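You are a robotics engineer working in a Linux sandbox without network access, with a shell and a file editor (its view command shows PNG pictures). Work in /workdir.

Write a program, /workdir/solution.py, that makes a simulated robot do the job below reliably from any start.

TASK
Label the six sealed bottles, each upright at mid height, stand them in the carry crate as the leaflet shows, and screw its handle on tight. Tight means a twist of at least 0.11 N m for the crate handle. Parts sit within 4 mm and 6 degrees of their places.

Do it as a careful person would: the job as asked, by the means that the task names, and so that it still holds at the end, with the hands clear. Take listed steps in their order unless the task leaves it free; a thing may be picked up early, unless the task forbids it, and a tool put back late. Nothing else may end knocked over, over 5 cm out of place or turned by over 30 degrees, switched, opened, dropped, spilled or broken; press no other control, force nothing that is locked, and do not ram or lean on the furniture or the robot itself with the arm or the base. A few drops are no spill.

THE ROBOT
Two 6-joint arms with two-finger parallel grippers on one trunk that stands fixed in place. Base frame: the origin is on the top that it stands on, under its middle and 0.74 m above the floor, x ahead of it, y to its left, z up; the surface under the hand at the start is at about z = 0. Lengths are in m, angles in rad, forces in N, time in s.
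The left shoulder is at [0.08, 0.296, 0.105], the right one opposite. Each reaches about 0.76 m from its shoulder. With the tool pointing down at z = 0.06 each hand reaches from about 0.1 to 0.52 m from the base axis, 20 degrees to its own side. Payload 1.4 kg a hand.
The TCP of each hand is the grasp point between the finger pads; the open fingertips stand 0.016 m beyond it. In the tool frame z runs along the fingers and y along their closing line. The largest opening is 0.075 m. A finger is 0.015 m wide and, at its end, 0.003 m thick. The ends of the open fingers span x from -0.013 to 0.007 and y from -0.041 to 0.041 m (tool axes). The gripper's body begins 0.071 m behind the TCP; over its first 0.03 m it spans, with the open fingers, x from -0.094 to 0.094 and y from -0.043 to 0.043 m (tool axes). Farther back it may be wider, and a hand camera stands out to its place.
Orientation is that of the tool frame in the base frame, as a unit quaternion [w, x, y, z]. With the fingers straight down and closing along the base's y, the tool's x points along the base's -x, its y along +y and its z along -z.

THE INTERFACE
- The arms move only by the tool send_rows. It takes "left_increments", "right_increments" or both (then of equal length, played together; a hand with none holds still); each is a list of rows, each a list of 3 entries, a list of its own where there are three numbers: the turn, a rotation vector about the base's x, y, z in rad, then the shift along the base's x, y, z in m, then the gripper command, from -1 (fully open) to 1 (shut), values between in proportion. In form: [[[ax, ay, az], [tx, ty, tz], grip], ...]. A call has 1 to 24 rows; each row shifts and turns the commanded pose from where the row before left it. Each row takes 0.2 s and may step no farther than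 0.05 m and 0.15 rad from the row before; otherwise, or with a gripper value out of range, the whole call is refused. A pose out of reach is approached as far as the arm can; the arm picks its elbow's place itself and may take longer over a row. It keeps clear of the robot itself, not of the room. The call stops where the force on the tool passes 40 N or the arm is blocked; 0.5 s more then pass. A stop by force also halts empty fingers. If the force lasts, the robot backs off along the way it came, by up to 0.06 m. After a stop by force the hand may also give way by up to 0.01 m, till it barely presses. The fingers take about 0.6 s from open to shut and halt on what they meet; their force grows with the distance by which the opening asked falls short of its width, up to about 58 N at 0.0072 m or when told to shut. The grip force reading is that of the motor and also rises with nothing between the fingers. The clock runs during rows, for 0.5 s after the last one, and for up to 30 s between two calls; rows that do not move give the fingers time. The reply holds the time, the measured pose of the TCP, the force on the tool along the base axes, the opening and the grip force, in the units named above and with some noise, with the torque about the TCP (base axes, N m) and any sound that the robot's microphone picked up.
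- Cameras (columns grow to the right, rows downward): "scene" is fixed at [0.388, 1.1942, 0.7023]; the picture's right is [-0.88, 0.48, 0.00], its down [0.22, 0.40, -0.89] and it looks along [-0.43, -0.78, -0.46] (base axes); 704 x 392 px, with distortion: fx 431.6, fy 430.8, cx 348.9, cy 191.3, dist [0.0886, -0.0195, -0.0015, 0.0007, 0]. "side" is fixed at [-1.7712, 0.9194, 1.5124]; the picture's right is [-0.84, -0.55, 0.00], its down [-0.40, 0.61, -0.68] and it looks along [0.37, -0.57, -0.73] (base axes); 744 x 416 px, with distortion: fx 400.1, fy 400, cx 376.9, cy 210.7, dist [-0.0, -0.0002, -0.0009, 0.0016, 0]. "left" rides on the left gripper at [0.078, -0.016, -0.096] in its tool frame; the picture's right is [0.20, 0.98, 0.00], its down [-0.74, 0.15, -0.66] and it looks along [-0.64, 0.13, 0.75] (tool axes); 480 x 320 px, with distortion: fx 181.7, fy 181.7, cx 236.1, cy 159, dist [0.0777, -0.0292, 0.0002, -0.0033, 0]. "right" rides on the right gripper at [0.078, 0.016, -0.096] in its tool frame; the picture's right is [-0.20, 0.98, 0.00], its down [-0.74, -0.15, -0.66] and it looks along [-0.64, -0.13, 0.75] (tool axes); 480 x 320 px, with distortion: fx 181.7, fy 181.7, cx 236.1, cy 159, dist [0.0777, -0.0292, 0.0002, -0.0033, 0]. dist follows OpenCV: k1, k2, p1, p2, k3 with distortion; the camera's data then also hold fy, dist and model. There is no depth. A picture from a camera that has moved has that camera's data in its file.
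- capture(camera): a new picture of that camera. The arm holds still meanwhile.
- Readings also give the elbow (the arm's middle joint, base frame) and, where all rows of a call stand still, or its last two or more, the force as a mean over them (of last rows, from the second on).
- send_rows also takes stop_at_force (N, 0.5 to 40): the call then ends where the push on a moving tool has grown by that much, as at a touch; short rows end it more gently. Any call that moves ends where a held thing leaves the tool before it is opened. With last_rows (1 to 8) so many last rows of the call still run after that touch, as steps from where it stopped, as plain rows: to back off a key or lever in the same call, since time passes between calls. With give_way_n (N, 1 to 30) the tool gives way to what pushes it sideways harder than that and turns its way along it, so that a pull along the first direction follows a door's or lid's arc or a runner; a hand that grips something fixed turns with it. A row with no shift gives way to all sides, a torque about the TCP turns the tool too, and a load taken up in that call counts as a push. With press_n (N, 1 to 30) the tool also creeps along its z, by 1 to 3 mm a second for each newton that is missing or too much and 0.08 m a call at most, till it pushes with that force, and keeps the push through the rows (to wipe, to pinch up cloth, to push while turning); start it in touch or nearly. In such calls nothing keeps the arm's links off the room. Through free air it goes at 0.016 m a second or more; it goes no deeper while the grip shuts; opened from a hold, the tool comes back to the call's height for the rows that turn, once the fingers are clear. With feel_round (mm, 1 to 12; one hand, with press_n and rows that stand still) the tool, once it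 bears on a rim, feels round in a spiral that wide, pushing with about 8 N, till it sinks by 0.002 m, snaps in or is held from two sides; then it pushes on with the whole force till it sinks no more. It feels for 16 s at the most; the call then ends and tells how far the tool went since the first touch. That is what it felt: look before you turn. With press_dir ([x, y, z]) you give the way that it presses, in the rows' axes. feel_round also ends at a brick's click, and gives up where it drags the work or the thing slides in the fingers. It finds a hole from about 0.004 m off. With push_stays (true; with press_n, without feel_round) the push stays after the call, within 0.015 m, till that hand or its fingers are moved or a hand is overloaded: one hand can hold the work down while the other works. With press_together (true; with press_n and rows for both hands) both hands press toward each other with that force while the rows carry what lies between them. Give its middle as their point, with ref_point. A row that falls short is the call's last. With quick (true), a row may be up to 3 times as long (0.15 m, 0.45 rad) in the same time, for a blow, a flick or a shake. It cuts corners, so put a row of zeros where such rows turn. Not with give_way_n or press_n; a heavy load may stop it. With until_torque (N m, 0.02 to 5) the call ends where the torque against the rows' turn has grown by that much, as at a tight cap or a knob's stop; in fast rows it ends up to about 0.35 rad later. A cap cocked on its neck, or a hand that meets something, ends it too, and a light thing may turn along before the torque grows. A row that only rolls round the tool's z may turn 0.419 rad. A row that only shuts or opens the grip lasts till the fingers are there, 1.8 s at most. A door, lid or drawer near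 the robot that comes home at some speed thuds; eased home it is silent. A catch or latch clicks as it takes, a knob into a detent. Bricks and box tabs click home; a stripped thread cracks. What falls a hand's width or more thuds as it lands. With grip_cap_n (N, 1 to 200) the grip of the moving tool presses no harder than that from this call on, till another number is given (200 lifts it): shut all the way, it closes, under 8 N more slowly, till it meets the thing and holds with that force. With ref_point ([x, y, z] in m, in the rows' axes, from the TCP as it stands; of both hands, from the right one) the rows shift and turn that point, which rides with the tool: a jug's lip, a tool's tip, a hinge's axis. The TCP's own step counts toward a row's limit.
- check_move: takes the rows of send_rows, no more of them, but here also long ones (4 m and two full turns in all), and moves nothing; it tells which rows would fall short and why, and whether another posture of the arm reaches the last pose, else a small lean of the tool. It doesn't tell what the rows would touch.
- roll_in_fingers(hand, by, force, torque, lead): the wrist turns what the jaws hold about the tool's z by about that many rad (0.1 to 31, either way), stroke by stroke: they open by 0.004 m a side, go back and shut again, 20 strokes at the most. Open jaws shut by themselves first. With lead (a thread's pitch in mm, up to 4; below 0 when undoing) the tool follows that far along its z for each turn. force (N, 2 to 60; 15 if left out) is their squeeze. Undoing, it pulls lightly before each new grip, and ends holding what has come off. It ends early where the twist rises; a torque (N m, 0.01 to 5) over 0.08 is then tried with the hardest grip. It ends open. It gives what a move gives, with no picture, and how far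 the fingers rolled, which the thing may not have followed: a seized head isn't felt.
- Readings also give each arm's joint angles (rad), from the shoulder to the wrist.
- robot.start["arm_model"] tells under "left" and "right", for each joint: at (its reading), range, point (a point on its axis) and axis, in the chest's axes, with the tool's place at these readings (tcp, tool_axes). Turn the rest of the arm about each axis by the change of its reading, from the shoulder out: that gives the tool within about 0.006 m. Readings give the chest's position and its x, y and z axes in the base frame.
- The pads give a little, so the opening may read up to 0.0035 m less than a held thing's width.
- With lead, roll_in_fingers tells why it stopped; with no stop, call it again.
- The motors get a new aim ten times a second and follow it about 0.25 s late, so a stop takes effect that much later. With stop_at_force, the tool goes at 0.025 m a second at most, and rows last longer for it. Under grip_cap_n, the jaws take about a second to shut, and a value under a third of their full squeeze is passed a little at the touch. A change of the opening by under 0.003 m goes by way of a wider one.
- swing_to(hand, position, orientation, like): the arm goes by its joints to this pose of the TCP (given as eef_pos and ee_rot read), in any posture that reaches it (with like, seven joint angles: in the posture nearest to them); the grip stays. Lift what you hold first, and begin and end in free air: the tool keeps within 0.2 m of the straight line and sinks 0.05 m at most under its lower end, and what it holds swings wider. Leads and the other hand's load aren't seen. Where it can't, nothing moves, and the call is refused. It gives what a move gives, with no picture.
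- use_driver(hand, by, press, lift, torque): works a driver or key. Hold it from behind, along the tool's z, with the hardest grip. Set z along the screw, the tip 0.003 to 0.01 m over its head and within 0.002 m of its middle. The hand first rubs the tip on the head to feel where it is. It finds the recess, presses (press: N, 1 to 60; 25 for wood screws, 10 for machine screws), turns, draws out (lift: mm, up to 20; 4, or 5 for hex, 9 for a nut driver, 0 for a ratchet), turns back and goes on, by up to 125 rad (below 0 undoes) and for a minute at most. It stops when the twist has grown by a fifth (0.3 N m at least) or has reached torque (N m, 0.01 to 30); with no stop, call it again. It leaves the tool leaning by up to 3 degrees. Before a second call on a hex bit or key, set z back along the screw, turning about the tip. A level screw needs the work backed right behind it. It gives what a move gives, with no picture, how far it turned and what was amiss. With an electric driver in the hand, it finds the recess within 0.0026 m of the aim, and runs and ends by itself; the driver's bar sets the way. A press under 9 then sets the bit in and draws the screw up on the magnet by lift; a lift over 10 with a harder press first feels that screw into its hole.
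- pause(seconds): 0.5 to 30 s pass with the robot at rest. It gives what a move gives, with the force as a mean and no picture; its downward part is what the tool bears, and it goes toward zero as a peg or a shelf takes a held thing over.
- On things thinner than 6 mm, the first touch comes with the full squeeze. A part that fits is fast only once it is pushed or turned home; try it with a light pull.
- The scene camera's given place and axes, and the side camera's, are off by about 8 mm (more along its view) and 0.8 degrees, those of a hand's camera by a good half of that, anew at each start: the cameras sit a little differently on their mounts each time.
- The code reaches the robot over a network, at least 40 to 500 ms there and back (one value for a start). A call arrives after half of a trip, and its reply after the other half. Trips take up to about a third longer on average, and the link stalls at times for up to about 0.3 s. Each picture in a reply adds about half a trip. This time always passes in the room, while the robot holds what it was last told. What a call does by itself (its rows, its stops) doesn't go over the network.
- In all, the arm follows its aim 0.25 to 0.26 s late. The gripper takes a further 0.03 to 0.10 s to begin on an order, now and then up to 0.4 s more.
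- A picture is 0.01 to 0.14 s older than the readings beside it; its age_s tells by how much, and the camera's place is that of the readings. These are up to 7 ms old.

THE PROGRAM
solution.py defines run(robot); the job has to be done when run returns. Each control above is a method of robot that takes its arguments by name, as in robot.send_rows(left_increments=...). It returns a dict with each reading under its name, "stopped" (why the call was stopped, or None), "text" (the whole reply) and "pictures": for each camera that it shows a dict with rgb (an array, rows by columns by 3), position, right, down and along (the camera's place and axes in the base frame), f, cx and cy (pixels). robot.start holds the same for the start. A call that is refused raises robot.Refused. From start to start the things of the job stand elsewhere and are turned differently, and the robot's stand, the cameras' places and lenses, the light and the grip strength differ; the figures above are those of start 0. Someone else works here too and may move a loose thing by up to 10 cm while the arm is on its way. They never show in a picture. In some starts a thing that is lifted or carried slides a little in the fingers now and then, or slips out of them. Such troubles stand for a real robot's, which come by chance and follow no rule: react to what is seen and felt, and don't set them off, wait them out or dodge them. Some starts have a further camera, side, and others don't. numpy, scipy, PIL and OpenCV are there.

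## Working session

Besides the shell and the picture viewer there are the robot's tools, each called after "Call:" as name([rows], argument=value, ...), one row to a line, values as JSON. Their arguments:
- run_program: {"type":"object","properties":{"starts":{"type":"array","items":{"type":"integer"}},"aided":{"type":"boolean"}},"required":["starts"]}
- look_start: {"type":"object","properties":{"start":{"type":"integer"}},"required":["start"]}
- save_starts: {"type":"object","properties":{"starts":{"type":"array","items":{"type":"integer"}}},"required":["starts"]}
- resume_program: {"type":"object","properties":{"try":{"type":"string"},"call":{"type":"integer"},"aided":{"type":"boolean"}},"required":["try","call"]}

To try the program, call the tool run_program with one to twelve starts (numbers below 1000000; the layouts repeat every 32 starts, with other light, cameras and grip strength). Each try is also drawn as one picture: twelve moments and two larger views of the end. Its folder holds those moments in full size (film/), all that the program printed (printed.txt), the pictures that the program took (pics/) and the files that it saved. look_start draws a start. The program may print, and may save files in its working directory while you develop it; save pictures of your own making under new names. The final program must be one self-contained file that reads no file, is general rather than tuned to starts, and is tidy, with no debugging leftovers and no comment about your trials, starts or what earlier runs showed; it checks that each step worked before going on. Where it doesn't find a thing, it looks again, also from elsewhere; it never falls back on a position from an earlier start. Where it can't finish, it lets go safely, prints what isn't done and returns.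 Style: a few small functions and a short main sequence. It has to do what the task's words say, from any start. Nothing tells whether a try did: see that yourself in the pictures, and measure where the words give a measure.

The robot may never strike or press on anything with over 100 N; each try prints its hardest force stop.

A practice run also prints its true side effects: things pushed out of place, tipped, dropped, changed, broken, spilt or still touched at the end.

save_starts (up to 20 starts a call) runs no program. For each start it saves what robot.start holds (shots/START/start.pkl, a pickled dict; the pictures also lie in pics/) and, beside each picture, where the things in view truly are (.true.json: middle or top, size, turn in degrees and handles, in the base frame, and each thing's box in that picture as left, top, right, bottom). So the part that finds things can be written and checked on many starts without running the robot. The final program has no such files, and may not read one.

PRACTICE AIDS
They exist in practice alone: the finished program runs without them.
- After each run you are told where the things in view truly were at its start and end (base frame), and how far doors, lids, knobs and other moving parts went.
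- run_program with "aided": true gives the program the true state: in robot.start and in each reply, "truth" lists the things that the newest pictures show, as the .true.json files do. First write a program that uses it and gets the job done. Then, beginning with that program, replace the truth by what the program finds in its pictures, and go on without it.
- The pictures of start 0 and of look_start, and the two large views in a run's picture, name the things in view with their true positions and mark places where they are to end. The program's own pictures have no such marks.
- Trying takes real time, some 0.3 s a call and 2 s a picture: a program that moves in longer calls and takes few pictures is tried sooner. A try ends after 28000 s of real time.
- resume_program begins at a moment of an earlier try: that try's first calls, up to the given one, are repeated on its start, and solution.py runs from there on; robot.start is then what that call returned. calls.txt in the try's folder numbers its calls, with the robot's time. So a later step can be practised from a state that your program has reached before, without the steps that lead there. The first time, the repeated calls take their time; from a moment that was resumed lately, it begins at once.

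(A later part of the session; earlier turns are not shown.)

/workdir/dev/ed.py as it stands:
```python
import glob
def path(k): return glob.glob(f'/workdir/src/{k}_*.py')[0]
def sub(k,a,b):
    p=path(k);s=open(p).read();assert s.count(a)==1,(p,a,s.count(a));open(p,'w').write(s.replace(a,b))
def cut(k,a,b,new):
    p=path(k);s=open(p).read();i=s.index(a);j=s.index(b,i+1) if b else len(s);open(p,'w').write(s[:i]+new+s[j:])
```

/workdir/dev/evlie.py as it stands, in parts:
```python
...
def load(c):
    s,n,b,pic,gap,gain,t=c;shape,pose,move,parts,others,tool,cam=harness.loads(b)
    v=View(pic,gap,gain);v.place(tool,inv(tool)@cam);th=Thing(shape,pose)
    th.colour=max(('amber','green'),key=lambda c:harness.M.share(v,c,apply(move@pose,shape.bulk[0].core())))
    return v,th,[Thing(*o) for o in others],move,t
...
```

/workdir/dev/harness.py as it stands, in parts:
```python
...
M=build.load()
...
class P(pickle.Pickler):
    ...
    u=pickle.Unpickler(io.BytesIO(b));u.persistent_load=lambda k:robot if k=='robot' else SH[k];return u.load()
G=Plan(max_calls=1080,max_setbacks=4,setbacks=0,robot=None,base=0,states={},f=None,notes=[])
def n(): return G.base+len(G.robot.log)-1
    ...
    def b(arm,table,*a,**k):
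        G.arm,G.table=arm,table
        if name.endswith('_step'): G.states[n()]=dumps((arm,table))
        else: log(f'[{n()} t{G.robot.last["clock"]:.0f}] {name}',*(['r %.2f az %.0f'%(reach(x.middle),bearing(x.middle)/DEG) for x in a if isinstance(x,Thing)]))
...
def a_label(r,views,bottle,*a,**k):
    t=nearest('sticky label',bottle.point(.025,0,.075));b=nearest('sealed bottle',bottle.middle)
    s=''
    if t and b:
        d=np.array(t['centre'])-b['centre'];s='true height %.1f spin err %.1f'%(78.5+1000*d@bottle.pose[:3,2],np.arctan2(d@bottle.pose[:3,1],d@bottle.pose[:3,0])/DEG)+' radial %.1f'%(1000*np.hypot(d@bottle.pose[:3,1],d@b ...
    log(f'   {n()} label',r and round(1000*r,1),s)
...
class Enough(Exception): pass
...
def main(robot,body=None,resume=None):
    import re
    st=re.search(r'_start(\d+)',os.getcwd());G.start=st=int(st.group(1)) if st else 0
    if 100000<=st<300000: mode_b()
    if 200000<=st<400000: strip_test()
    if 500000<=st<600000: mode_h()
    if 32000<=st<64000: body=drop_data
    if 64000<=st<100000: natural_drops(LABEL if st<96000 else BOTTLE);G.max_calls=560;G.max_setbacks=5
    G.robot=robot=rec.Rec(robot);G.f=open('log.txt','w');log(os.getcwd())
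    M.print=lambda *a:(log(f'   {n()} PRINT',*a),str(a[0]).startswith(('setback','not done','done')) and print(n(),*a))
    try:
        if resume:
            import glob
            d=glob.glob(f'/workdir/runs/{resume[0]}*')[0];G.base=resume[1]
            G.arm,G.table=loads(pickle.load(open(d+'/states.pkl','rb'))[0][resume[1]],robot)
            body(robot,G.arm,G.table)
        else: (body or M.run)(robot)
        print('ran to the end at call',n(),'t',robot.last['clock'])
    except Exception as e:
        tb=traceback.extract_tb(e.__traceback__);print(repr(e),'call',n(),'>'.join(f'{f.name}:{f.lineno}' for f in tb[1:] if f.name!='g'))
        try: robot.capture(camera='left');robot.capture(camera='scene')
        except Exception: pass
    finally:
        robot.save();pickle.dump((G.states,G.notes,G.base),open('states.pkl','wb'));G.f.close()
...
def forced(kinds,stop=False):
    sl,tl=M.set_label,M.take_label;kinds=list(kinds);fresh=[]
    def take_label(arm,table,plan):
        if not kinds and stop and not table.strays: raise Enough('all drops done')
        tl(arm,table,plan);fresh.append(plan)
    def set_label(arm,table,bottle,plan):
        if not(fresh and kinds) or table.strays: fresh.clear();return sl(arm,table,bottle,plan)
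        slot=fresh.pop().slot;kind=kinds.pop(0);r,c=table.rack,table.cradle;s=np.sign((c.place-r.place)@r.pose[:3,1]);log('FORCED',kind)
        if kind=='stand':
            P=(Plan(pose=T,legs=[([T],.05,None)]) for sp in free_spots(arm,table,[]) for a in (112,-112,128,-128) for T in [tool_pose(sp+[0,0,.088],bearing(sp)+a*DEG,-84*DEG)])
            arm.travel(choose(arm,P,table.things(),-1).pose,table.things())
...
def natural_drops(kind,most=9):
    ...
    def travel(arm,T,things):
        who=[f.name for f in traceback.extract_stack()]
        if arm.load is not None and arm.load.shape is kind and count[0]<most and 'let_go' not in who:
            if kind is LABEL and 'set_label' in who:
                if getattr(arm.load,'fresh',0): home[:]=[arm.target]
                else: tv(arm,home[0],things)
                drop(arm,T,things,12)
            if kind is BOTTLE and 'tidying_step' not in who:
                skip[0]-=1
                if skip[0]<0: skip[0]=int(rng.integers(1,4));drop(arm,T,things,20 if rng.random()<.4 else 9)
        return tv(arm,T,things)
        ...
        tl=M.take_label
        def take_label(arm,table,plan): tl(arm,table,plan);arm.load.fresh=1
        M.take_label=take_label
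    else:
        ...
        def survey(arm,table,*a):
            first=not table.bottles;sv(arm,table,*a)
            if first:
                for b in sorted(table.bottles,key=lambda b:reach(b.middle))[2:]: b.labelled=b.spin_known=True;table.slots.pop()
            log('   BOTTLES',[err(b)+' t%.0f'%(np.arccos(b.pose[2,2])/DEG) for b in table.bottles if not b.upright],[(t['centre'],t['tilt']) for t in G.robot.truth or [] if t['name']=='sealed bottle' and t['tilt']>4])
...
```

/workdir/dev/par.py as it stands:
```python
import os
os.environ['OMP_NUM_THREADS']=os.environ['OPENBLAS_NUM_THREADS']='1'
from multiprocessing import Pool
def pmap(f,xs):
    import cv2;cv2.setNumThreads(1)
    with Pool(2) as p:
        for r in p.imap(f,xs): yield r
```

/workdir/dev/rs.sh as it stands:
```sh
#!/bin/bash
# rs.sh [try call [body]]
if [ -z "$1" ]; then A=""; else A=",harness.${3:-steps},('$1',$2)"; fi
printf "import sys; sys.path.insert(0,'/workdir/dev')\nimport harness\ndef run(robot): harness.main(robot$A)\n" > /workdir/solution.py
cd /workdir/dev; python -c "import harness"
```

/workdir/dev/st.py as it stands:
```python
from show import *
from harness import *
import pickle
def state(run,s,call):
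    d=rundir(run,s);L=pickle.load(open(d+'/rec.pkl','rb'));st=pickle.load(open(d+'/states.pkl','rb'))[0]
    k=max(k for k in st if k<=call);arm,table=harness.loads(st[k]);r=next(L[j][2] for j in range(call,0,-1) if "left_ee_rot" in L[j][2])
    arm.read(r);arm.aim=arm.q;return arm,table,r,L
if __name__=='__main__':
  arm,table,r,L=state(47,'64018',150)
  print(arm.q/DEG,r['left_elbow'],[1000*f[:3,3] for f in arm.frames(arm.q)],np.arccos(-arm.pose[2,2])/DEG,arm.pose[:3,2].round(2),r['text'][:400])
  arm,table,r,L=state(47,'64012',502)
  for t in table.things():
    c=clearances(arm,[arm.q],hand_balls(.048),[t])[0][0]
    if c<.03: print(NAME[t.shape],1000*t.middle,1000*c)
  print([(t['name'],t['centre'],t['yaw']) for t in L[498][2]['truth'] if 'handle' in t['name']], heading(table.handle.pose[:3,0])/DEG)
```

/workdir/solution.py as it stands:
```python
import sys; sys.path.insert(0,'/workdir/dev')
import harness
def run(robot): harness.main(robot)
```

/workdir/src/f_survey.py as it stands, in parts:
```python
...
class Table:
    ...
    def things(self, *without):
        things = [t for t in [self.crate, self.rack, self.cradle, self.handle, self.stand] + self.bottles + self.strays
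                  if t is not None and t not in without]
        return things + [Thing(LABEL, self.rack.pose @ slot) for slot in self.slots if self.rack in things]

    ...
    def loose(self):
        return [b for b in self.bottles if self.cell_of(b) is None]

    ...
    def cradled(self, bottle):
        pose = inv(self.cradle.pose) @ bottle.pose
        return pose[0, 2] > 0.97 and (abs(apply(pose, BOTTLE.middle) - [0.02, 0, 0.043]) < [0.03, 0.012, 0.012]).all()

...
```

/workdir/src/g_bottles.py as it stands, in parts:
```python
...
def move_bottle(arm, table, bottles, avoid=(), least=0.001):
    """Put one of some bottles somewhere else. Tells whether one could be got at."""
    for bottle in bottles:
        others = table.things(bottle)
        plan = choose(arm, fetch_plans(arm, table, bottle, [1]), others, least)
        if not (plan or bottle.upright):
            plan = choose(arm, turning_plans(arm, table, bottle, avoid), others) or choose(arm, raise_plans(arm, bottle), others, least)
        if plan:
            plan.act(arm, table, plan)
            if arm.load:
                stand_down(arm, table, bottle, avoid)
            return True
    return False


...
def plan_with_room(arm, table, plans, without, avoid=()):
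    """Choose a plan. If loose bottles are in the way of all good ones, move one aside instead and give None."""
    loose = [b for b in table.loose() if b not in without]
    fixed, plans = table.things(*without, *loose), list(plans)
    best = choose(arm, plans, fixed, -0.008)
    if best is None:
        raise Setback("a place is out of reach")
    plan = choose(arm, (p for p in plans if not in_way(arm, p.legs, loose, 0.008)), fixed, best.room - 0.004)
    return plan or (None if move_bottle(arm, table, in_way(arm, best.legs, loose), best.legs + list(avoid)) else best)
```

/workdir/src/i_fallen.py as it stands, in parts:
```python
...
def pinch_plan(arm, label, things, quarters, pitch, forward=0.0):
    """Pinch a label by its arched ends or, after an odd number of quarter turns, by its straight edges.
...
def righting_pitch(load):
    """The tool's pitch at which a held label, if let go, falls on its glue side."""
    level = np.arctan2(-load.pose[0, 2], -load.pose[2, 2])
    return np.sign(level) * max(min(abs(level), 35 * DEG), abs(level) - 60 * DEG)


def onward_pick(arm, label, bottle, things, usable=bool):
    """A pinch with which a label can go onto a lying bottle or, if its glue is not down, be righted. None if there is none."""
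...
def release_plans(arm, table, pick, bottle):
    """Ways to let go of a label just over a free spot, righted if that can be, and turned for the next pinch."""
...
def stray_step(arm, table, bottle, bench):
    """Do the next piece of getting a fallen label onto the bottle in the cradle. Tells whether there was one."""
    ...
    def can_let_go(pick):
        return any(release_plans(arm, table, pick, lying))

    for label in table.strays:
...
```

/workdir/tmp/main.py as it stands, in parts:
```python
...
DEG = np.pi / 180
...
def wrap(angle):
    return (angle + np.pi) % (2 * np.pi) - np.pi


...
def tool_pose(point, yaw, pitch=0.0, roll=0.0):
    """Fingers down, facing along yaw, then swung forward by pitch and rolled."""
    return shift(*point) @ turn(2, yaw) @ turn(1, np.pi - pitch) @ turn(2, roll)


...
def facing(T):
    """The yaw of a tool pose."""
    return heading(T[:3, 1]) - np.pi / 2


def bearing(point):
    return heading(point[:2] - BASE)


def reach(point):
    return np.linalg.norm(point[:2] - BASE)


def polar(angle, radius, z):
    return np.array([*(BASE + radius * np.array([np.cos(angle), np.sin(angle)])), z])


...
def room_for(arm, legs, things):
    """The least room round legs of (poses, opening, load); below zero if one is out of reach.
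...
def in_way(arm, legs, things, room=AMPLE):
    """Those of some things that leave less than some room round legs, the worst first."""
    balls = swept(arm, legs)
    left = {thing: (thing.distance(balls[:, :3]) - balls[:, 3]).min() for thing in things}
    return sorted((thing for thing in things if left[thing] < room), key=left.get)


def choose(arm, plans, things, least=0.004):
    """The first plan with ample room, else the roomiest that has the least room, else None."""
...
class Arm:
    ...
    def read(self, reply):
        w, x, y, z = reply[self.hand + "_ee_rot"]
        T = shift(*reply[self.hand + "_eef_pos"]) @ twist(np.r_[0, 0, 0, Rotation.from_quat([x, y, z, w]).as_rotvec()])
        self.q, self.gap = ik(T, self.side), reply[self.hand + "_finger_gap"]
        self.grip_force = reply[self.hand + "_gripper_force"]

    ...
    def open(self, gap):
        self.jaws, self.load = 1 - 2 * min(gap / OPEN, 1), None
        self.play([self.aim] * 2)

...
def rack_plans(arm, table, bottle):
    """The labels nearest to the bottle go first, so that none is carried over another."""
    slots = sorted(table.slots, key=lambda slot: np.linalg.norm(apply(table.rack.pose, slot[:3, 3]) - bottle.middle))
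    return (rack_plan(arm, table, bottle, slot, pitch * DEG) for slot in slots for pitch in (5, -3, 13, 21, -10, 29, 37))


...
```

```bash
cd /workdir/dev; python - <<'E'
s=open('harness.py').read()
s=s.replace("""                if getattr(arm.load,'fresh',0): home[:]=[arm.target]
                else: tv(arm,home[0],things)
""","""                tv(arm,home[rng.integers(len(home))],things)
""")
s=s.replace("""        def take_label(arm,table,plan): tl(arm,table,plan);arm.load.fresh=1
""","""        def take_label(arm,table,plan):
            bottle=next(b for b in table.bottles if table.cradled(b))
            while len(table.slots)>1:
                p=choose(arm,rack_plans(arm,table,bottle),table.things(table.rack,bottle),-.01);tl(arm,table,p);home.append(arm.target)
                next(b for b in table.bottles if b is not bottle and not b.labelled).labelled=True
                tv(arm,tool_pose(polar(140*DEG,.3,.3),140*DEG,42*DEG),table.things());arm.open(.06)
            p=choose(arm,rack_plans(arm,table,bottle),table.things(table.rack,bottle),-.01);tl(arm,table,p);home.append(arm.target);plan.drop=p.drop
""")
s=s.replace("for b in sorted(table.bottles,key=lambda b:reach(b.middle))[2:]:","for b in sorted(table.bottles,key=lambda b:reach(b.middle))[2*(G.start<97000):]:")
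s=s.replace("G.max_calls=560;G.max_setbacks=5","G.max_calls=600;G.max_setbacks=5")
s=s.replace("G=Plan(max_calls=1080,max_setbacks=4","G=Plan(max_calls=1300,max_setbacks=9")
s=s.replace("s=''\n    if t and b","s=''\n    if r is None or len(views)>2: return\n    if t and b")
open('harness.py','w').write(s)
E
bash rs.sh; cat > /tmp/t1.py <<'E'
from st import *
import time
arm,table,r,L=state(49,'400011',500)
label=table.strays[0];bottle=next(b for b in table.bottles if table.cradled(b))
M.shift_label=lambda arm,table,pick,plan:print('shift',pick.cover,righting_pitch(pick.load)/DEG,plan.spot)
M.move_bottle=lambda arm,table,b,*a:print('move',len(b)) or bool(b)
t=time.time();print(M.stray_step(arm,table,bottle,table.bench),time.time()-t)
E
PYTHONPATH=$PYTHONPATH:. python /tmp/t1.py; (FALL=1 timeout 100 python dry.py 2 4 10 31 2>&1 | tail -4)
```

```text
move 0
move 5
True 0.8509683609008789
 2 shoved 0  on cradle tilt 67 z 54 r 0.16 dir 73 rd ok 0s
 4 shoved 0  on crate tilt 55 z 72 r 0.39 dir 102 rd ok 4s
10 shoved 0  on crate tilt 103 z 78 r 0.40 dir 159 K ok 6s
31 shoved 0  on cradle tilt 52 z 72 r 0.13 dir 150  Setback('a fallen bottle cannot be got at') @tidying_step 4s
```

```bash
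cd /workdir/dev; cat > /tmp/e1.py <<'E'
from ed import *
sub('g','''    return plan or (None if move_bottle(arm, table, in_way(arm, best.legs, loose), best.legs + list(avoid)) else best)
''','''    if plan:
        return plan
    good = (p for p in plans if room_for(arm, p.legs, fixed) > best.room - 0.004)
    plan = min(good, key=lambda p: len(in_way(arm, p.legs, loose, 0.008)))
    return None if move_bottle(arm, table, in_way(arm, plan.legs, loose), plan.legs + list(avoid)) else plan
''')
E
PYTHONPATH=. python /tmp/e1.py; PYTHONPATH=$PYTHONPATH:. python /tmp/t1.py; (timeout 280 python dry.py 2>&1 | tail -32); bash rs.sh
```

```text
move 0
move 5
True 0.8378806114196777
 0 shoved 18 ******CCCCCCgHtttttttt ok 5s
 2 shoved 0 ******CCCCCCHtttttttt ok 5s
 3 shoved 0 *****pd*CCCCCCHtttttttt ok 5s
 4 shoved 0 ******CCCCCCHtttttttt ok 5s
 5 shoved 0 ******CCCCCCgHtttttttt ok 5s
 6 shoved 0 ******CCCCCCgHtttttttt ok 5s
 7 shoved 18 ******CCCCCCHtttttttt ok 7s
 8 shoved 0 KSrd*****CCCCCCHtttttttt ok 6s
 9 shoved 0 ******CCCCCCgHtttttttt ok 6s
10 shoved 0 ******CCCCCCHtttttttt ok 7s
11 shoved 0 ******CCCCCCHtttttttt ok 8s
12 shoved 0 ******CCCCCCHtttttttt ok 6s
13 shoved 0 ******CCCCCCHtttttttt ok 7s
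14 shoved 0 ******CCCCCCHtttttttt ok 7s
15 shoved 0 ******CCCCCCHtttttttt ok 7s
16 shoved 0 ******CCCCCCHtttttttt ok 6s
17 shoved 0 ******CCCCCCgHtttttttt ok 6s
18 shoved 8 ******CCCCCCHtttttttt ok 7s
19 shoved 0 pdpdKSrd*****CCCCCCHtttttttt ok 9s
20 shoved 0 ******CCCCCCHtttttttt ok 6s
21 shoved 0 ******CCCCCCHtttttttt ok 6s
22 shoved 0 ******CCCCCCHtttttttt ok 7s
23 shoved 0 ******CCCCCCgHtttttttt ok 8s
24 shoved 0 *****pd*pdCCCCCCHtttttttt ok 8s
25 shoved 0 ******CCCCCCHtttttttt ok 6s
26 shoved 0 ******CCCCCCHtttttttt ok 7s
27 shoved 0 ******CCCCCCHtttttttt ok 6s
28 shoved 0 ******CCCCCCHtttttttt ok 6s
29 shoved 28 ******CCCCCCHtttttttt ok 7s
30 shoved 0 rd******CCCCCCHtttttttt ok 9s
31 shoved 0 rdrd*****pd*CCCCCCHtttttttt ok 17s
```

```bash
cd /workdir/dev; cat > /tmp/t2.py <<'E'
from st import *
arm,table,r,L=state(49,'400011',500)
label=table.strays[0];bottle=next(b for b in table.bottles if table.cradled(b))
standing=[b for b in table.loose() if b is not bottle];fixed=table.things(label,*standing)
pick=onward_pick(arm,label,bottle,fixed,lambda p:any(release_plans(arm,table,p,bottle)))
print(righting_pitch(pick.load)/DEG)
for p in islice(release_plans(arm,table,pick,bottle),40): print((1000*p.spot[:2]).round(),round(wrap(facing(p.place)-bearing(p.spot))/DEG),len(in_way(arm,p.legs,standing,.008)),round(1000*room_for(arm,p.legs,table.things(label,bottle,table.cradle,*standing))))
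print()
for pitch in STEEP_PITCHES:
  for q in (1,3):
    p=pinch_plan(arm,label,fixed,q,pitch);P=list(islice(release_plans(arm,table,p,bottle),40));print(int(pitch/DEG),q,len(P),min([len(in_way(arm,x.legs,standing,.008)) for x in P],default=None))
E
PYTHONPATH=$PYTHONPATH:. python /tmp/t2.py; grep -n "plan = min(good" ../src/g_bottles.py
```

```text
-77.68920726165551
[237. 506.] 131 5 15

43 1 0 None
43 3 1 5
-38 1 40 0
-38 3 37 0
35 1 40 0
35 3 40 0
-32 1 40 0
-32 3 40 0
242:    plan = min(good, key=lambda p: len(in_way(arm, p.legs, loose, 0.008)))
```

```bash
cd /workdir/dev; cat > /tmp/e1.py <<'E'
from ed import *
sub('i','''        return any(release_plans(arm, table, pick, lying))
''','''        return any(islice(release_plans(arm, table, pick, lying), 3, None))
''')
E
PYTHONPATH=. python /tmp/e1.py; PYTHONPATH=$PYTHONPATH:. python /tmp/t1.py; bash rs.sh; cp -r ../src ../src_bak_050
```

```text
move 0
shift 0.009009786954282171 81.31079273834452 [0.43 0.6  0.01]
True 1.2961199283599854
```

Call:
run_program(starts=[64021,64024,64027,96026,97049,97052], aided=true)

```text
start 64021: the program ran to its end; ended at 1056 s after 526 calls; force stops 0; side effects: six label on the floor; six label on the floor; six label on the floor; six label on the floor; six label on the floor; picture: runs/050_start64021/film.png
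truly, at the start (base frame, m): carry crate middle [0.405, 0.233, 0.031], turned -74.0 degrees; sealed bottle middle [0.196, 0.43, 0.079], turned 2.0 degrees; sticky label middle [0.232, 0.068, 0.042], turned 180.0 degrees; sealed bottle middle [0.305, 0.402, 0.079], turned -84.0 degrees; sticky label middle [0.231, 0.013, 0.042], turned 180.0 degrees; sealed bottle middle [0.424, 0.415, 0.079], turned 81.0 degrees; sticky label middle [0.231, -0.042, 0.042], turned 180.0 degrees; sealed bottle middle [0.208, 0.529, 0.079], turned 130.0 degrees; sticky label middle [0.298, 0.068, 0.042], turned 180.0 degrees; sealed bottle middle [0.341, 0.52, 0.079], turned -98.0 degrees; sticky label middle [0.297, 0.013, 0.042], turned 180.0 degrees; sealed bottle middle [0.514, 0.536, 0.079], turned 118.0 degrees; sticky label middle [0.297, -0.042, 0.042], turned 180.0 degrees; crate handle middle [0.429, 0.016, 0.088], turned -71.0 degrees; filling funnel middle [0.348, -0.253, 0.041], turned -90.0 degrees; filling funnel middle [0.436, -0.253, 0.041], turned -90.0 degrees
truly, at the end (base frame, m): carry crate middle [0.405, 0.233, 0.031], turned -74.0 degrees; sealed bottle middle [0.012, 0.483, 0.079], turned 68.0 degrees; sticky label middle [-0.21, 0.519, -0.736], turned 51.0 degrees; sealed bottle middle [0.053, 0.564, 0.079], turned 90.0 degrees; sticky label middle [-0.214, 0.523, -0.735], turned 51.0 degrees; sealed bottle middle [0.134, 0.572, 0.079], turned -120.0 degrees; sticky label middle [-0.136, 0.604, -0.736], turned -77.0 degrees; sealed bottle middle [0.123, -0.057, 0.079], turned 70.0 degrees; sticky label middle [-0.214, 0.523, -0.736], turned 51.0 degrees; sealed bottle middle [0.309, 0.391, 0.079], turned -14.0 degrees; sticky label middle [-0.215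, 0.52, -0.734], turned 51.0 degrees; sealed bottle middle [0.514, 0.536, 0.079], turned 118.0 degrees; sticky label middle [0.209, 0.53, 0.004], turned 14.0 degrees; crate handle middle [0.429, 0.016, 0.088], turned -71.0 degrees; bottle cradle middle [0.253, 0.244, 0.018], turned -90.0 degrees; spacer middle [0.223, -0.325, 0.025], turned -90.0 degrees
131 setback: forced drop
223 setback: stopped in row 24 (left hand): the held thing left the tool; the commanded pose is now the measured one
284 setback: a label is out of sight
350 setback: a label is out of sight
446 setback: a label is out of sight
524 setback: a label is out of sight
Enough('setbacks') call 524 run:2605>attempt:2576>b_letgo:76

start 64024: the program ran to its end; ended at 1329 s after 604 calls; force stops 0; side effects: six label on the floor; six label on the floor; six label on the floor; six label on the floor; six label on the floor; picture: runs/050_start64024/film.png
truly, at the start (base frame, m): carry crate middle [0.404, 0.379, 0.031], turned 2.0 degrees; sealed bottle middle [0.135, 0.516, 0.079], turned -24.0 degrees; sticky label middle [0.247, 0.194, 0.042], turned 171.0 degrees; sealed bottle middle [0.24, 0.531, 0.079], turned -62.0 degrees; sticky label middle [0.238, 0.14, 0.042], turned 171.0 degrees; sealed bottle middle [0.39, 0.598, 0.079], turned 155.0 degrees; sticky label middle [0.229, 0.086, 0.042], turned 171.0 degrees; sealed bottle middle [0.043, 0.613, 0.079], turned 161.0 degrees; sticky label middle [0.312, 0.184, 0.042], turned 171.0 degrees; sealed bottle middle [0.183, 0.647, 0.079], turned -144.0 degrees; sticky label middle [0.303, 0.129, 0.042], turned 171.0 degrees; sealed bottle middle [0.551, 0.68, 0.079], turned 102.0 degrees; sticky label middle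 [0.294, 0.075, 0.042], turned 171.0 degrees; crate handle middle [0.437, 0.16, 0.088], turned -119.0 degrees; drip tray middle [0.428, -0.315, 0.011], turned -90.0 degrees; stand base middle [0.318, -0.315, 0.111], turned -90.0 degrees
truly, at the end (base frame, m): carry crate middle [0.404, 0.379, 0.031], turned 2.0 degrees; sealed bottle middle [0.252, 0.385, 0.043], turned 179.0 degrees; sealed bottle middle [0.24, 0.531, 0.079], turned -62.0 degrees; sealed bottle middle [0.39, 0.598, 0.079], turned 155.0 degrees; sticky label middle [-0.208, 0.533, -0.733], turned 51.0 degrees; sealed bottle middle [0.107, 0.052, 0.079], turned 48.0 degrees; sticky label middle [-0.207, 0.538, -0.735], turned 51.0 degrees; sealed bottle middle [0.183, 0.647, 0.079], turned -144.0 degrees; sealed bottle middle [0.551, 0.68, 0.079], turned 102.0 degrees; sticky label middle [0.353, 0.115, 0.004], turned 98.0 degrees; crate handle middle [0.437, 0.16, 0.088], turned -119.0 degrees; bottle cradle middle [0.252, 0.396, 0.018], turned -91.0 degrees; stand base middle [0.318, -0.315, 0.111], turned -90.0 degrees; label rack middle [0.27, 0.135, 0.023], turned -99.0 degrees; drip tray middle [0.428, -0.315, 0.011], turned -90.0 degrees; handle stand middle [0.437, 0.16, 0.02], turned -119.0 degrees
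132 setback: forced drop
208 setback: forced drop
286 setback: a label is out of sight
367 setback: forced drop
426 setback: forced drop
483 setback: forced drop
580 setback: forced drop
Enough('calls') call 602 run:2602>attempt:2576>work:2584>survey:1394>look_round:1203>travel:193>travel:1075>follow:1058>b_play:72

start 64027: the program ran to its end; ended at 1186 s after 603 calls; force stops 0; side effects: six label on the floor; six label on the floor; six label on the floor; six label on the floor; six label on the floor; picture: runs/050_start64027/film.png
truly, at the start (base frame, m): carry crate middle [0.431, 0.225, 0.031], turned -77.0 degrees; sealed bottle middle [0.156, 0.325, 0.079], turned -7.0 degrees; sticky label middle [0.236, 0.05, 0.042], turned 170.0 degrees; sealed bottle middle [0.316, 0.379, 0.079], turned -19.0 degrees; sticky label middle [0.227, -0.004, 0.042], turned 170.0 degrees; sealed bottle middle [0.479, 0.425, 0.079], turned -152.0 degrees; sticky label middle [0.217, -0.058, 0.042], turned 170.0 degrees; sealed bottle middle [0.085, 0.52, 0.079], turned -134.0 degrees; sticky label middle [0.301, 0.038, 0.042], turned 170.0 degrees; sealed bottle middle [0.262, 0.5, 0.079], turned 16.0 degrees; sticky label middle [0.291, -0.016, 0.042], turned 170.0 degrees; sealed bottle middle [0.352, 0.568, 0.079], turned 133.0 degrees; sticky label middle [0.282, -0.07, 0.042], turned 170.0 degrees; crate handle middle [0.46, 0.06, 0.088], turned -62.0 degrees; filling funnel middle [0.436, -0.253, 0.041], turned -90.0 degrees; filling funnel middle [0.348, -0.253, 0.041], turned -90.0 degrees
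truly, at the end (base frame, m): carry crate middle [0.431, 0.225, 0.031], turned -77.0 degrees; sealed bottle middle [0.156, 0.325, 0.079], turned -7.0 degrees; sticky label middle [-0.203, 0.529, -0.736], turned 38.0 degrees; sealed bottle middle [0.316, 0.379, 0.079], turned -19.0 degrees; sticky label middle [-0.217, 0.526, -0.732], turned 45.0 degrees; sealed bottle middle [0.479, 0.425, 0.079], turned -152.0 degrees; sticky label middle [-0.215, 0.521, -0.731], turned 45.0 degrees; sealed bottle middle [0.104, 0.084, 0.079], turned 79.0 degrees; sticky label middle [-0.208, 0.518, -0.733], turned 45.0 degrees; sealed bottle middle [0.262, 0.5, 0.079], turned 16.0 degrees; sticky label middle [-0.218, 0.525, -0.732], turned 45.0 degrees; sealed bottle middle [0.352, 0.568, 0.079], turned 133.0 degrees; sticky label middle [0.201, 0.071, 0.02], turned 104.0 degrees; crate handle middle [0.46, 0.06, 0.088], turned -62.0 degrees; bottle cradle middle [0.252, 0.243, 0.018], turned -90.0 degrees; spacer middle [0.223, -0.325, 0.025], turned -90.0 degrees
139 setback: forced drop
185 setback: a fallen label is not where it was
240 setback: the grip missed
353 setback: forced drop
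449 setback: forced drop
521 setback: the grip missed
563 setback: no label can be got at
Enough('calls') call 601 run:2602>attempt:2576>work:2584>survey:1394>look_round:1203>travel:193>travel:1075>follow:1058>b_play:72

start 96026: the program ran to its end; ended at 1197 s after 603 calls; force stops 0; side effects: none; picture: runs/050_start96026/film.png
truly, at the start (base frame, m): carry crate middle [0.388, 0.369, 0.031], turned -100.0 degrees; sealed bottle middle [0.163, 0.424, 0.079], turned 145.0 degrees; sticky label middle [0.25, 0.195, 0.042], turned -166.0 degrees; sealed bottle middle [0.269, 0.522, 0.079], turned 52.0 degrees; sticky label middle [0.264, 0.142, 0.042], turned -166.0 degrees; sealed bottle middle [0.361, 0.533, 0.079], turned 94.0 degrees; sticky label middle [0.277, 0.089, 0.042], turned -166.0 degrees; sealed bottle middle [0.235, 0.628, 0.079], turned 46.0 degrees; sticky label middle [0.315, 0.211, 0.042], turned -166.0 degrees; sealed bottle middle [0.32, 0.646, 0.079], turned 95.0 degrees; sticky label middle [0.328, 0.158, 0.042], turned -166.0 degrees; sealed bottle middle [0.407, 0.608, 0.079], turned 81.0 degrees; sticky label middle [0.341, 0.105, 0.042], turned -166.0 degrees; crate handle middle [0.438, 0.169, 0.088], turned -74.0 degrees; drip tray middle [0.428, -0.315, 0.011], turned -90.0 degrees; stand base middle [0.318, -0.315, 0.111], turned -90.0 degrees
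truly, at the end (base frame, m): carry crate middle [0.389, 0.37, 0.031], turned -100.0 degrees; sealed bottle middle [0.031, 0.598, 0.079], turned 139.0 degrees; sticky label middle [0.25, 0.195, 0.042], turned -166.0 degrees; sealed bottle middle [0.108, 0.062, 0.079], turned -7.0 degrees; sticky label middle [0.264, 0.142, 0.042], turned -166.0 degrees; sealed bottle middle [0.067, 0.516, 0.079], turned 62.0 degrees; sticky label middle [0.277, 0.089, 0.042], turned -166.0 degrees; sealed bottle middle [0.134, 0.605, 0.025], turned -13.0 degrees; sticky label middle [0.315, 0.211, 0.042], turned -166.0 degrees; sealed bottle middle [0.396, 0.717, 0.025], turned 133.0 degrees; sticky label middle [0.328, 0.158, 0.042], turned -166.0 degrees; sealed bottle middle [0.433, 0.419, 0.083], turned 70.0 degrees; sticky label middle [0.341, 0.105, 0.042], turned -166.0 degrees; crate handle middle [0.438, 0.169, 0.088], turned -74.0 degrees; label rack middle [0.296, 0.15, 0.023], turned -76.0 degrees; bottle cradle middle [0.251, 0.394, 0.018], turned -89.0 degrees
50 setback: forced drop
136 setback: stopped in row 1 (left hand): the held thing left the tool; the commanded pose is now the measured one
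187 setback: forced drop
256 setback: forced drop
326 setback: forced drop
415 setback: forced drop
490 setback: forced drop
540 setback: the grip missed
590 setback: the grip missed
Enough('calls') call 601 run:2602>attempt:2576>work:2584>survey:211>survey:1394>look_round:1203>travel:193>travel:1075>follow:1058>b_play:72

start 97049: the program ran to its end; ended at 1018 s after 604 calls; force stops 0; side effects: six bottle was dropped, not set down; six bottle was dropped, not set down; six bottle was dropped, not set down; six bottle was dropped, not set down; six bottle was dropped, not set down; picture: runs/050_start97049/film.png
truly, at the start (base frame, m): carry crate middle [0.394, 0.361, 0.031], turned 77.0 degrees; sealed bottle middle [0.158, 0.471, 0.079], turned -15.0 degrees; sealed bottle middle [0.314, 0.564, 0.079], turned -118.0 degrees; sticky label middle [0.26, 0.128, 0.042], turned -177.0 degrees; sealed bottle middle [0.427, 0.562, 0.079], turned 17.0 degrees; sticky label middle [0.262, 0.073, 0.042], turned -177.0 degrees; sealed bottle middle [0.237, 0.68, 0.079], turned 68.0 degrees; sticky label middle [0.324, 0.186, 0.042], turned -177.0 degrees; sealed bottle middle [0.333, 0.663, 0.079], turned 18.0 degrees; sticky label middle [0.326, 0.131, 0.042], turned -177.0 degrees; sealed bottle middle [0.417, 0.671, 0.079], turned 161.0 degrees; sticky label middle [0.328, 0.076, 0.042], turned -177.0 degrees; crate handle middle [0.451, 0.163, 0.088], turned -71.0 degrees; drip tray middle [0.428, -0.315, 0.011], turned -90.0 degrees; stand base middle [0.318, -0.315, 0.111], turned -90.0 degrees; funnel rail middle [0.509, -0.315, 0.018], turned -90.0 degrees
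truly, at the end (base frame, m): carry crate middle [0.394, 0.361, 0.031], turned 77.0 degrees; sealed bottle middle [0.155, -0.005, 0.079], turned 78.0 degrees; sealed bottle middle [0.141, 0.549, 0.025], turned -73.0 degrees; sticky label middle [0.26, 0.128, 0.042], turned -177.0 degrees; sealed bottle middle [0.374, 0.422, 0.083], turned -175.0 degrees; sticky label middle [0.262, 0.073, 0.042], turned -177.0 degrees; sealed bottle middle [0.441, 0.409, 0.083], turned 131.0 degrees; sealed bottle middle [0.429, 0.354, 0.083], turned 27.0 degrees; sealed bottle middle [0.417, 0.301, 0.083], turned -97.0 degrees; sticky label middle [0.328, 0.076, 0.042], turned -177.0 degrees; crate handle middle [0.451, 0.163, 0.088], turned -71.0 degrees; bottle cradle middle [0.253, 0.394, 0.018], turned -90.0 degrees; stand base middle [0.318, -0.315, 0.111], turned -90.0 degrees; label rack middle [0.293, 0.13, 0.023], turned -87.0 degrees; drip tray middle [0.428, -0.315, 0.011], turned -90.0 degrees; spacer middle [0.223, -0.175, 0.025], turned -90.0 degrees
51 setback: forced drop
134 setback: forced drop
209 setback: forced drop
301 setback: forced drop
385 setback: forced drop
498 setback: forced drop
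566 setback: forced drop
Enough('calls') call 602 run:2602>attempt:2576>work:2584>survey:211>survey:1394>look_round:1203>travel:193>travel:1075>follow:1058>b_play:72

start 97052: the simulator could not run this start; take another
```

```bash
cd /workdir; F='share\|views 19\|fit label views\|settle\|offsets\|label None\|true height\| fit \| load \|BOTTLES\|slots'; echo == 64027; grep -v "$F" runs/050_start64027/log.txt | cut -c1-190 | awk '/FORCED/,0' | grep -v "let_go\|survey" | sed 's/(\[-[0-9]*, [0-9]*, -7[0-9]*\], [0-9]*, [-0-9.]*),\? \?//g' | head -70; echo == 96026; grep -v "share\|views 19\|settle\|offsets\|slots\|LABELS" runs/050_start96026/log.txt | cut -c1-260 | awk '/^\[49[0-9]/,0'
```

```text
== 64027
FORCED row 1 at [290.8  11.2 106.7]
   139 PRINT setback: forced drop
   LABELS [([257, 31, 16], 180, -10.
[181 t338] inspect_hint
   183 read [264.  24.  12.] (array([260. ,  33.1,  19.1]), 158, -201) [([0.257, 0.031, 0.016], 180, -10.0)]
[183 t370] shift_label
[183 t370] pinch_label
   185 PRINT setback: a fallen label is not where it was
   LABELS [([257, 31, 16], 180, -10.
[227 t420] inspect_hint
   229 read [264.  28.  12.] (array([256.2,  34.4,  19.3]), 161, -194) [([0.257, 0.031, 0.016], 180, -10.0)]
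[229 t454] shift_label
[229 t454] pinch_label
   235 sink 0.028 0.0098
   240 PRINT setback: the grip missed
   LABELS [([257, 27, 16], 180, -12.
[282 t527] inspect_hint
   284 read [264.  24.  12.] (array([256.6,  30. ,  19.3]), 162, -196) [([0.257, 0.027, 0.016], 180, -12.0)]
[284 t560] shift_label
[284 t560] pinch_label
   290 sink 0.028 0.0111
   296 gap 39.7 > 39.7
   pinched cover 5.5 over 1.5 room 0.0
[302 t607] inspect_hint
   304 read [ 52.5 536.2   0. ] (array([ 51.6, 533.3,   9.8]), 179, -267) [([0.051, 0.528, 0.004], 180, 94.0)]
[304 t608] shift_label
[304 t608] pinch_label
   308 sink 0.028 0.0133
   314 gap 36.8 > 36.8
   pinched cover 8.7 over 2.0 room 14.0
[321 t657] inspect_hint
   323 read [ -3.9 543.7   0. ] (array([ 12. , 547. ,   9.7]), 2, 68) [([0.013, 0.539, 0.004], 0, 68.0)]
[323 t661] shift_label
[323 t661] pinch_label
   327 sink 0.028 0.0130
   333 gap 40.0 > 40.0
   pinched cover 8.2 over 2.0 room 0.0
[338 t695] inspect_hint
   340 read [ 52. 519.   0.] (array([ 52.2, 522.8,   7.6]), 3, 41) [([0.054, 0.514, 0.004], 0, 41.0)]
[340 t697] pinch_label
   344 sink 0.028 0.0135
   350 gap 40.1 > 40.1
   pinched cover 8.2 over 2.0 room 14.0
[350 t720] set_label r 0.20 az -18
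FORCED row 5 at [231.4  28.3 252.7]
   353 PRINT setback: forced drop
   LABELS [([175, 39, 4], 180, 69.0)
[395 t774] inspect_hint
   397 read [172.  44.   0.] (array([170. ,  44.7,   9.4]), 180, 69) [([0.175, 0.039, 0.004], 180, 69.0)]
[397 t808] shift_label
[397 t808] pinch_label
   402 sink 0.028 0.0140
   409 gap 36.4 > 36.4
   pinched cover 6.1 over 2.0 room 13.5
[416 t861] inspect_hint
   419 read [ -4.8 564.    0. ] (array([ 10.4, 559.3,   9.8]), 3, 64) [([0.011, 0.553, 0.004], 0, 64.0)]
[419 t869] shift_label
[419 t869] pinch_label
   424 sink 0.028 0.0126
   430 gap 39.7 > 39.7
   pinched cover 8.1 over 2.0 room 0.0
[434 t903] inspect_hint
   436 read [ 52. 519.   0.] (array([ 51.3, 523.7,   7.8]), 2, 41) [([0.053, 0.517, 0.004], 0, 41.0)]
[436 t905] pinch_label
   440 sink 0.028 0.0142
   446 gap 40.0 > 40.0
   pinched cover 8.2 over 2.0 room 14.0
[446 t929] set_label r 0.20 az -18
FORCED row 7 at [216.6  43.8 317.9]
   449 PRINT setback: forced drop
== 96026
[490 t993] let_go
[493 t998] survey
   BOTTLES ['err [5.4 7.2] z 25.0 tilt 90 yaw -103.9/-13.0 t90', 'err [-0.6 -2.6] z 25.0 tilt 90 yaw -133.8/133.0 t83'] [([0.134, 0.605, 0.025], 90), ([0.396, 0.716, 0.025], 90)]
[533 t1050] raise_up
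   536 fit bottle views 1 move [ 1.6  5.3 -0.5] rot [-0.   0.  -0.4] hits 0.40 err [1.  2.7] z 25.0 tilt 90 yaw -134.1/133.0
   540 PRINT setback: the grip missed
[540 t1084] let_go
[543 t1089] survey
   BOTTLES ['err [6.1 8. ] z 25.0 tilt 90 yaw -104.3/-13.0 t90', 'err [ 1. -5.] z 25.0 tilt 90 yaw -134.8/134.0 t82'] [([0.134, 0.605, 0.025], 90), ([0.396, 0.716, 0.025], 90)]
[583 t1142] raise_up
   585 fit bottle views 1 move [-2.8  6.4 -0.2] rot [-0.1  0.1 -0.3] hits 0.38 err [-1.9  1.5] z 25.0 tilt 90 yaw -135.1/134.0
   590 PRINT setback: the grip missed
[590 t1176] let_go
[593 t1181] survey
```

```bash
cd /workdir; F='share\|views 19\|fit label views\|settle\|offsets\|label None\|true height\| fit \| load \|BOTTLES\|let_go\|survey'; C='s/(\[-[0-9]*, [0-9]*, -7[0-9]*\], [0-9]*, [-0-9.]*),\? \?//g'; echo == 64027; grep -v "$F" runs/050_start64027/log.txt | sed "$C" | cut -c1-190 | awk '/449 PRINT/,0'; echo == 64021; grep -v "$F" runs/050_start64021/log.txt | sed "$C" | cut -c1-170 | awk '/FORCED/,0' | grep -v "gap" | head -50;  echo == 64024; grep -v "$F" runs/050_start64024/log.txt | sed "$C" | cut -c1-150 | awk '/FORCED/,0' | grep -v "gap\|sink\|pinch_label\|inspect_hint" | head -70
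```

```text
== 64027
   449 PRINT setback: forced drop
   slots 0 hints [[188, 68]] False
   LABELS [([195, 67, 10], 19, 118.0)]
[491 t982] inspect_hint
   493 read [188.  68.   0.] (array([190.1,  71. ,  13. ]), 19, -242) [([0.195, 0.067, 0.01], 19, 118.0)]
[493 t1015] raise_up
   501 gap 32.4 > 31.8
[503 t1041] stand_down r 0.20 az -18
[510 t1054] shift_label
[510 t1054] pinch_label
   516 sink 0.028 0.0162
   521 PRINT setback: the grip missed
   slots 0 hints [] False
   LABELS [([201, 71, 20], 90, 104.0)]
   563 PRINT setback: no label can be got at
== 64021
FORCED row 4 at [280.2  77.4 122.9]
   131 PRINT setback: forced drop
   slots 0 hints [[260, 83], [264, -55]] False
   LABELS [([253, 87, 16], 170, 0.0)]
[173 t303] inspect_hint
   175 read [260.  84.  12.] (array([251.7,  85.1,  20. ]), 169, -1) [([0.253, 0.087, 0.016], 170, 0.0)]
[175 t334] raise_up
[185 t356] stand_down r 0.21 az -20
[194 t374] shift_label
[194 t374] pinch_label
   200 sink 0.028 0.0151
   pinched cover 2.3 over 0.0 room 0.0
[210 t416] inspect_hint
   212 read [106.4  57.    0. ] (array([109.6,  53.1,   7.5]), 178, -234) [([0.113, 0.052, 0.004], 180, -53.0)]
[212 t420] shift_label
[212 t420] pinch_label
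   216 sink 0.028 0.0132
   pinched cover 6.1 over 2.0 room 14.0
   223 STOP stopped in row 24 (left hand): the held thing left the tool; the commanded pose is now the measured one 
   223 PRINT setback: stopped in row 24 (left hand): the held thing left the tool; the commanded pose is now the measured one
   slots 0 hints [[348, 352], [276, 179]] False
   LABELS [([353, 356, 4], 180, 110.0)]
[265 t490] inspect_hint
   268 read [348. 352.   0.] (array([351.2, 356. ,   5.7]), 179, -251) [([0.353, 0.356, 0.004], 180, 110.0)]
[268 t526] pick_up
[275 t548] stand_down r 0.39 az 17
   284 PRINT setback: a label is out of sight
   slots 0 hints [[276, 179], [348, 352]] False
   LABELS [([353, 356, 4], 180, 110.0)]
[327 t610] inspect_hint
   329 read [276. 180.   6.] False []
   331 read [276. 180.   6.] False []
[331 t643] inspect_hint
   334 read [348. 352.   0.] (array([351.5, 355.4,   6. ]), 179, -251) [([0.353, 0.356, 0.004], 180, 110.0)]
[334 t652] pick_up
[341 t673] stand_down r 0.27 az 22
   350 PRINT setback: a label is out of sight
   slots 0 hints [[348, 348], [276, 179]] False
   LABELS [([353, 356, 4], 180, 110.0)]
[393 t736] inspect_hint
   395 read [348. 348.   0.] (array([353.7, 354.5,   6.3]), 179, -251) [([0.353, 0.356, 0.004], 180, 110.0)]
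[395 t769] shift_label
[395 t769] pinch_label
   400 sink 0.028 0.0128
   pinched cover 8.0 over 2.0 room 0.0
[411 t813] inspect_hint
   413 read [108.   54.6   0. ] (array([109.4,  52.1,   7. ]), 179, 36) [([0.112, 0.053, 0.004], 180, 38.0)]
[413 t818] pick_up
[422 t842] stand_down r 0.22 az 39
[430 t858] pick_up
== 64024
FORCED row 1 at [255.  239.5  98. ]
   132 PRINT setback: forced drop
   slots 0 hints [[252, 240]] False
   LABELS [([254, 241, 10], 19, 167.0)]
   177 read [252. 240.   0.] (array([255.1, 240.5,  10.4]), 19, -193) [([0.254, 0.241, 0.01], 19, 167.0)]
[177 t378] shift_label
   pinched cover 5.7 over 1.7 room 0.0
   195 read [120.2  69.2   0. ] (array([119.9,  67.3,   4.2]), 1, -139) [([0.122, 0.075, 0.004], 0, -139.0)]
   pinched cover 8.3 over 2.0 room 14.0
[206 t453] set_label r 0.21 az 24
FORCED row 11 at [294.7 162.6 326.7]
   208 PRINT setback: forced drop
   slots 0 hints [[284, 199]] False
   LABELS [([275, 201, 16], 180, -16.0)]
   252 read [284. 200.  12.] (array([279.2, 198.2,  17.2]), 165, -9) [([0.275, 0.201, 0.016], 180, -16.0)]
[252 t548] shift_label
   pinched cover 5.9 over 1.9 room 0.0
   269 read [150.9 108.4   0. ] (array([145.9, 113.4,   5.6]), 178, -198) [([0.146, 0.12, 0.004], 180, -18.0)]
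[269 t592] pick_up
[277 t615] stand_down r 0.32 az 94
   286 PRINT setback: a label is out of sight
   slots 0 hints [[148, 120]] False
   LABELS [([146, 120, 4], 180, -18.0)]
   330 read [148. 120.   0.] (array([144.2, 114.6,   5.2]), 179, -199) [([0.146, 0.12, 0.004], 180, -18.0)]
[330 t723] shift_label
   pinched cover 5.9 over 1.9 room 14.0
   352 read [ 66.3 551.8   0. ] (array([ 66.6, 537.4,   6.7]), 0, -50) [([0.07, 0.531, 0.004], 0, -50.0)]
   pinched cover 7.2 over 2.0 room 14.0
[364 t820] set_label r 0.21 az 25
FORCED row 3 at [266.9 248.2  97.8]
   367 PRINT setback: forced drop
   slots 0 hints [[264, 248]] False
   LABELS [([269, 249, 4], 0, 105.0)]
   412 read [264. 248.   0.] (array([272.8, 248.1,   3.4]), 1, -255) [([0.269, 0.249, 0.004], 0, 105.0)]
   pinched cover 4.8 over 0.8 room 5.2
[423 t948] set_label r 0.21 az 24
FORCED row 5 at [311.9 282.1 102.7]
   426 PRINT setback: forced drop
   slots 0 hints [[308, 284]] False
   LABELS [([311, 283, 4], 0, 111.0)]
   471 read [308. 284.   0.] (array([313.1, 284.2,   3.5]), 1, -249) [([0.311, 0.283, 0.004], 0, 111.0)]
   pinched cover 8.2 over 2.0 room 12.6
[481 t1071] set_label r 0.21 az 24
FORCED row 5 at [306.9 124.4 207.7]
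   483 PRINT setback: forced drop
   slots 0 hints [[348, 111]] False
   LABELS [([355, 110, 4], 180, 64.0)]
   527 read [348. 112.   0.] (array([357.3, 109.1,   2.8]), 178, 64) [([0.355, 0.11, 0.004], 180, 64.0)]
[527 t1156] shift_label
   pinched cover 8.7 over 2.0 room 0.0
   545 read [ 25.  509.1   0. ] (array([ 23.3, 511.1,   6.4]), 179, 63) [([0.028, 0.504, 0.004], 180, -117.0)]
[545 t1204] shift_label
   pinched cover 6.3 over 2.0 room 14.0
   565 read [ 23.2 589.2   0. ] (array([ 21. , 575.3,   7. ]), 0, -46) [([0.026, 0.569, 0.004], 0, -46.0)]
   pinched cover 7.3 over 2.0 room 14.0
[577 t1290] set_label r 0.21 az 24
FORCED row 3 at [310.2 127.3 159. ]
   580 PRINT setback: forced drop
```

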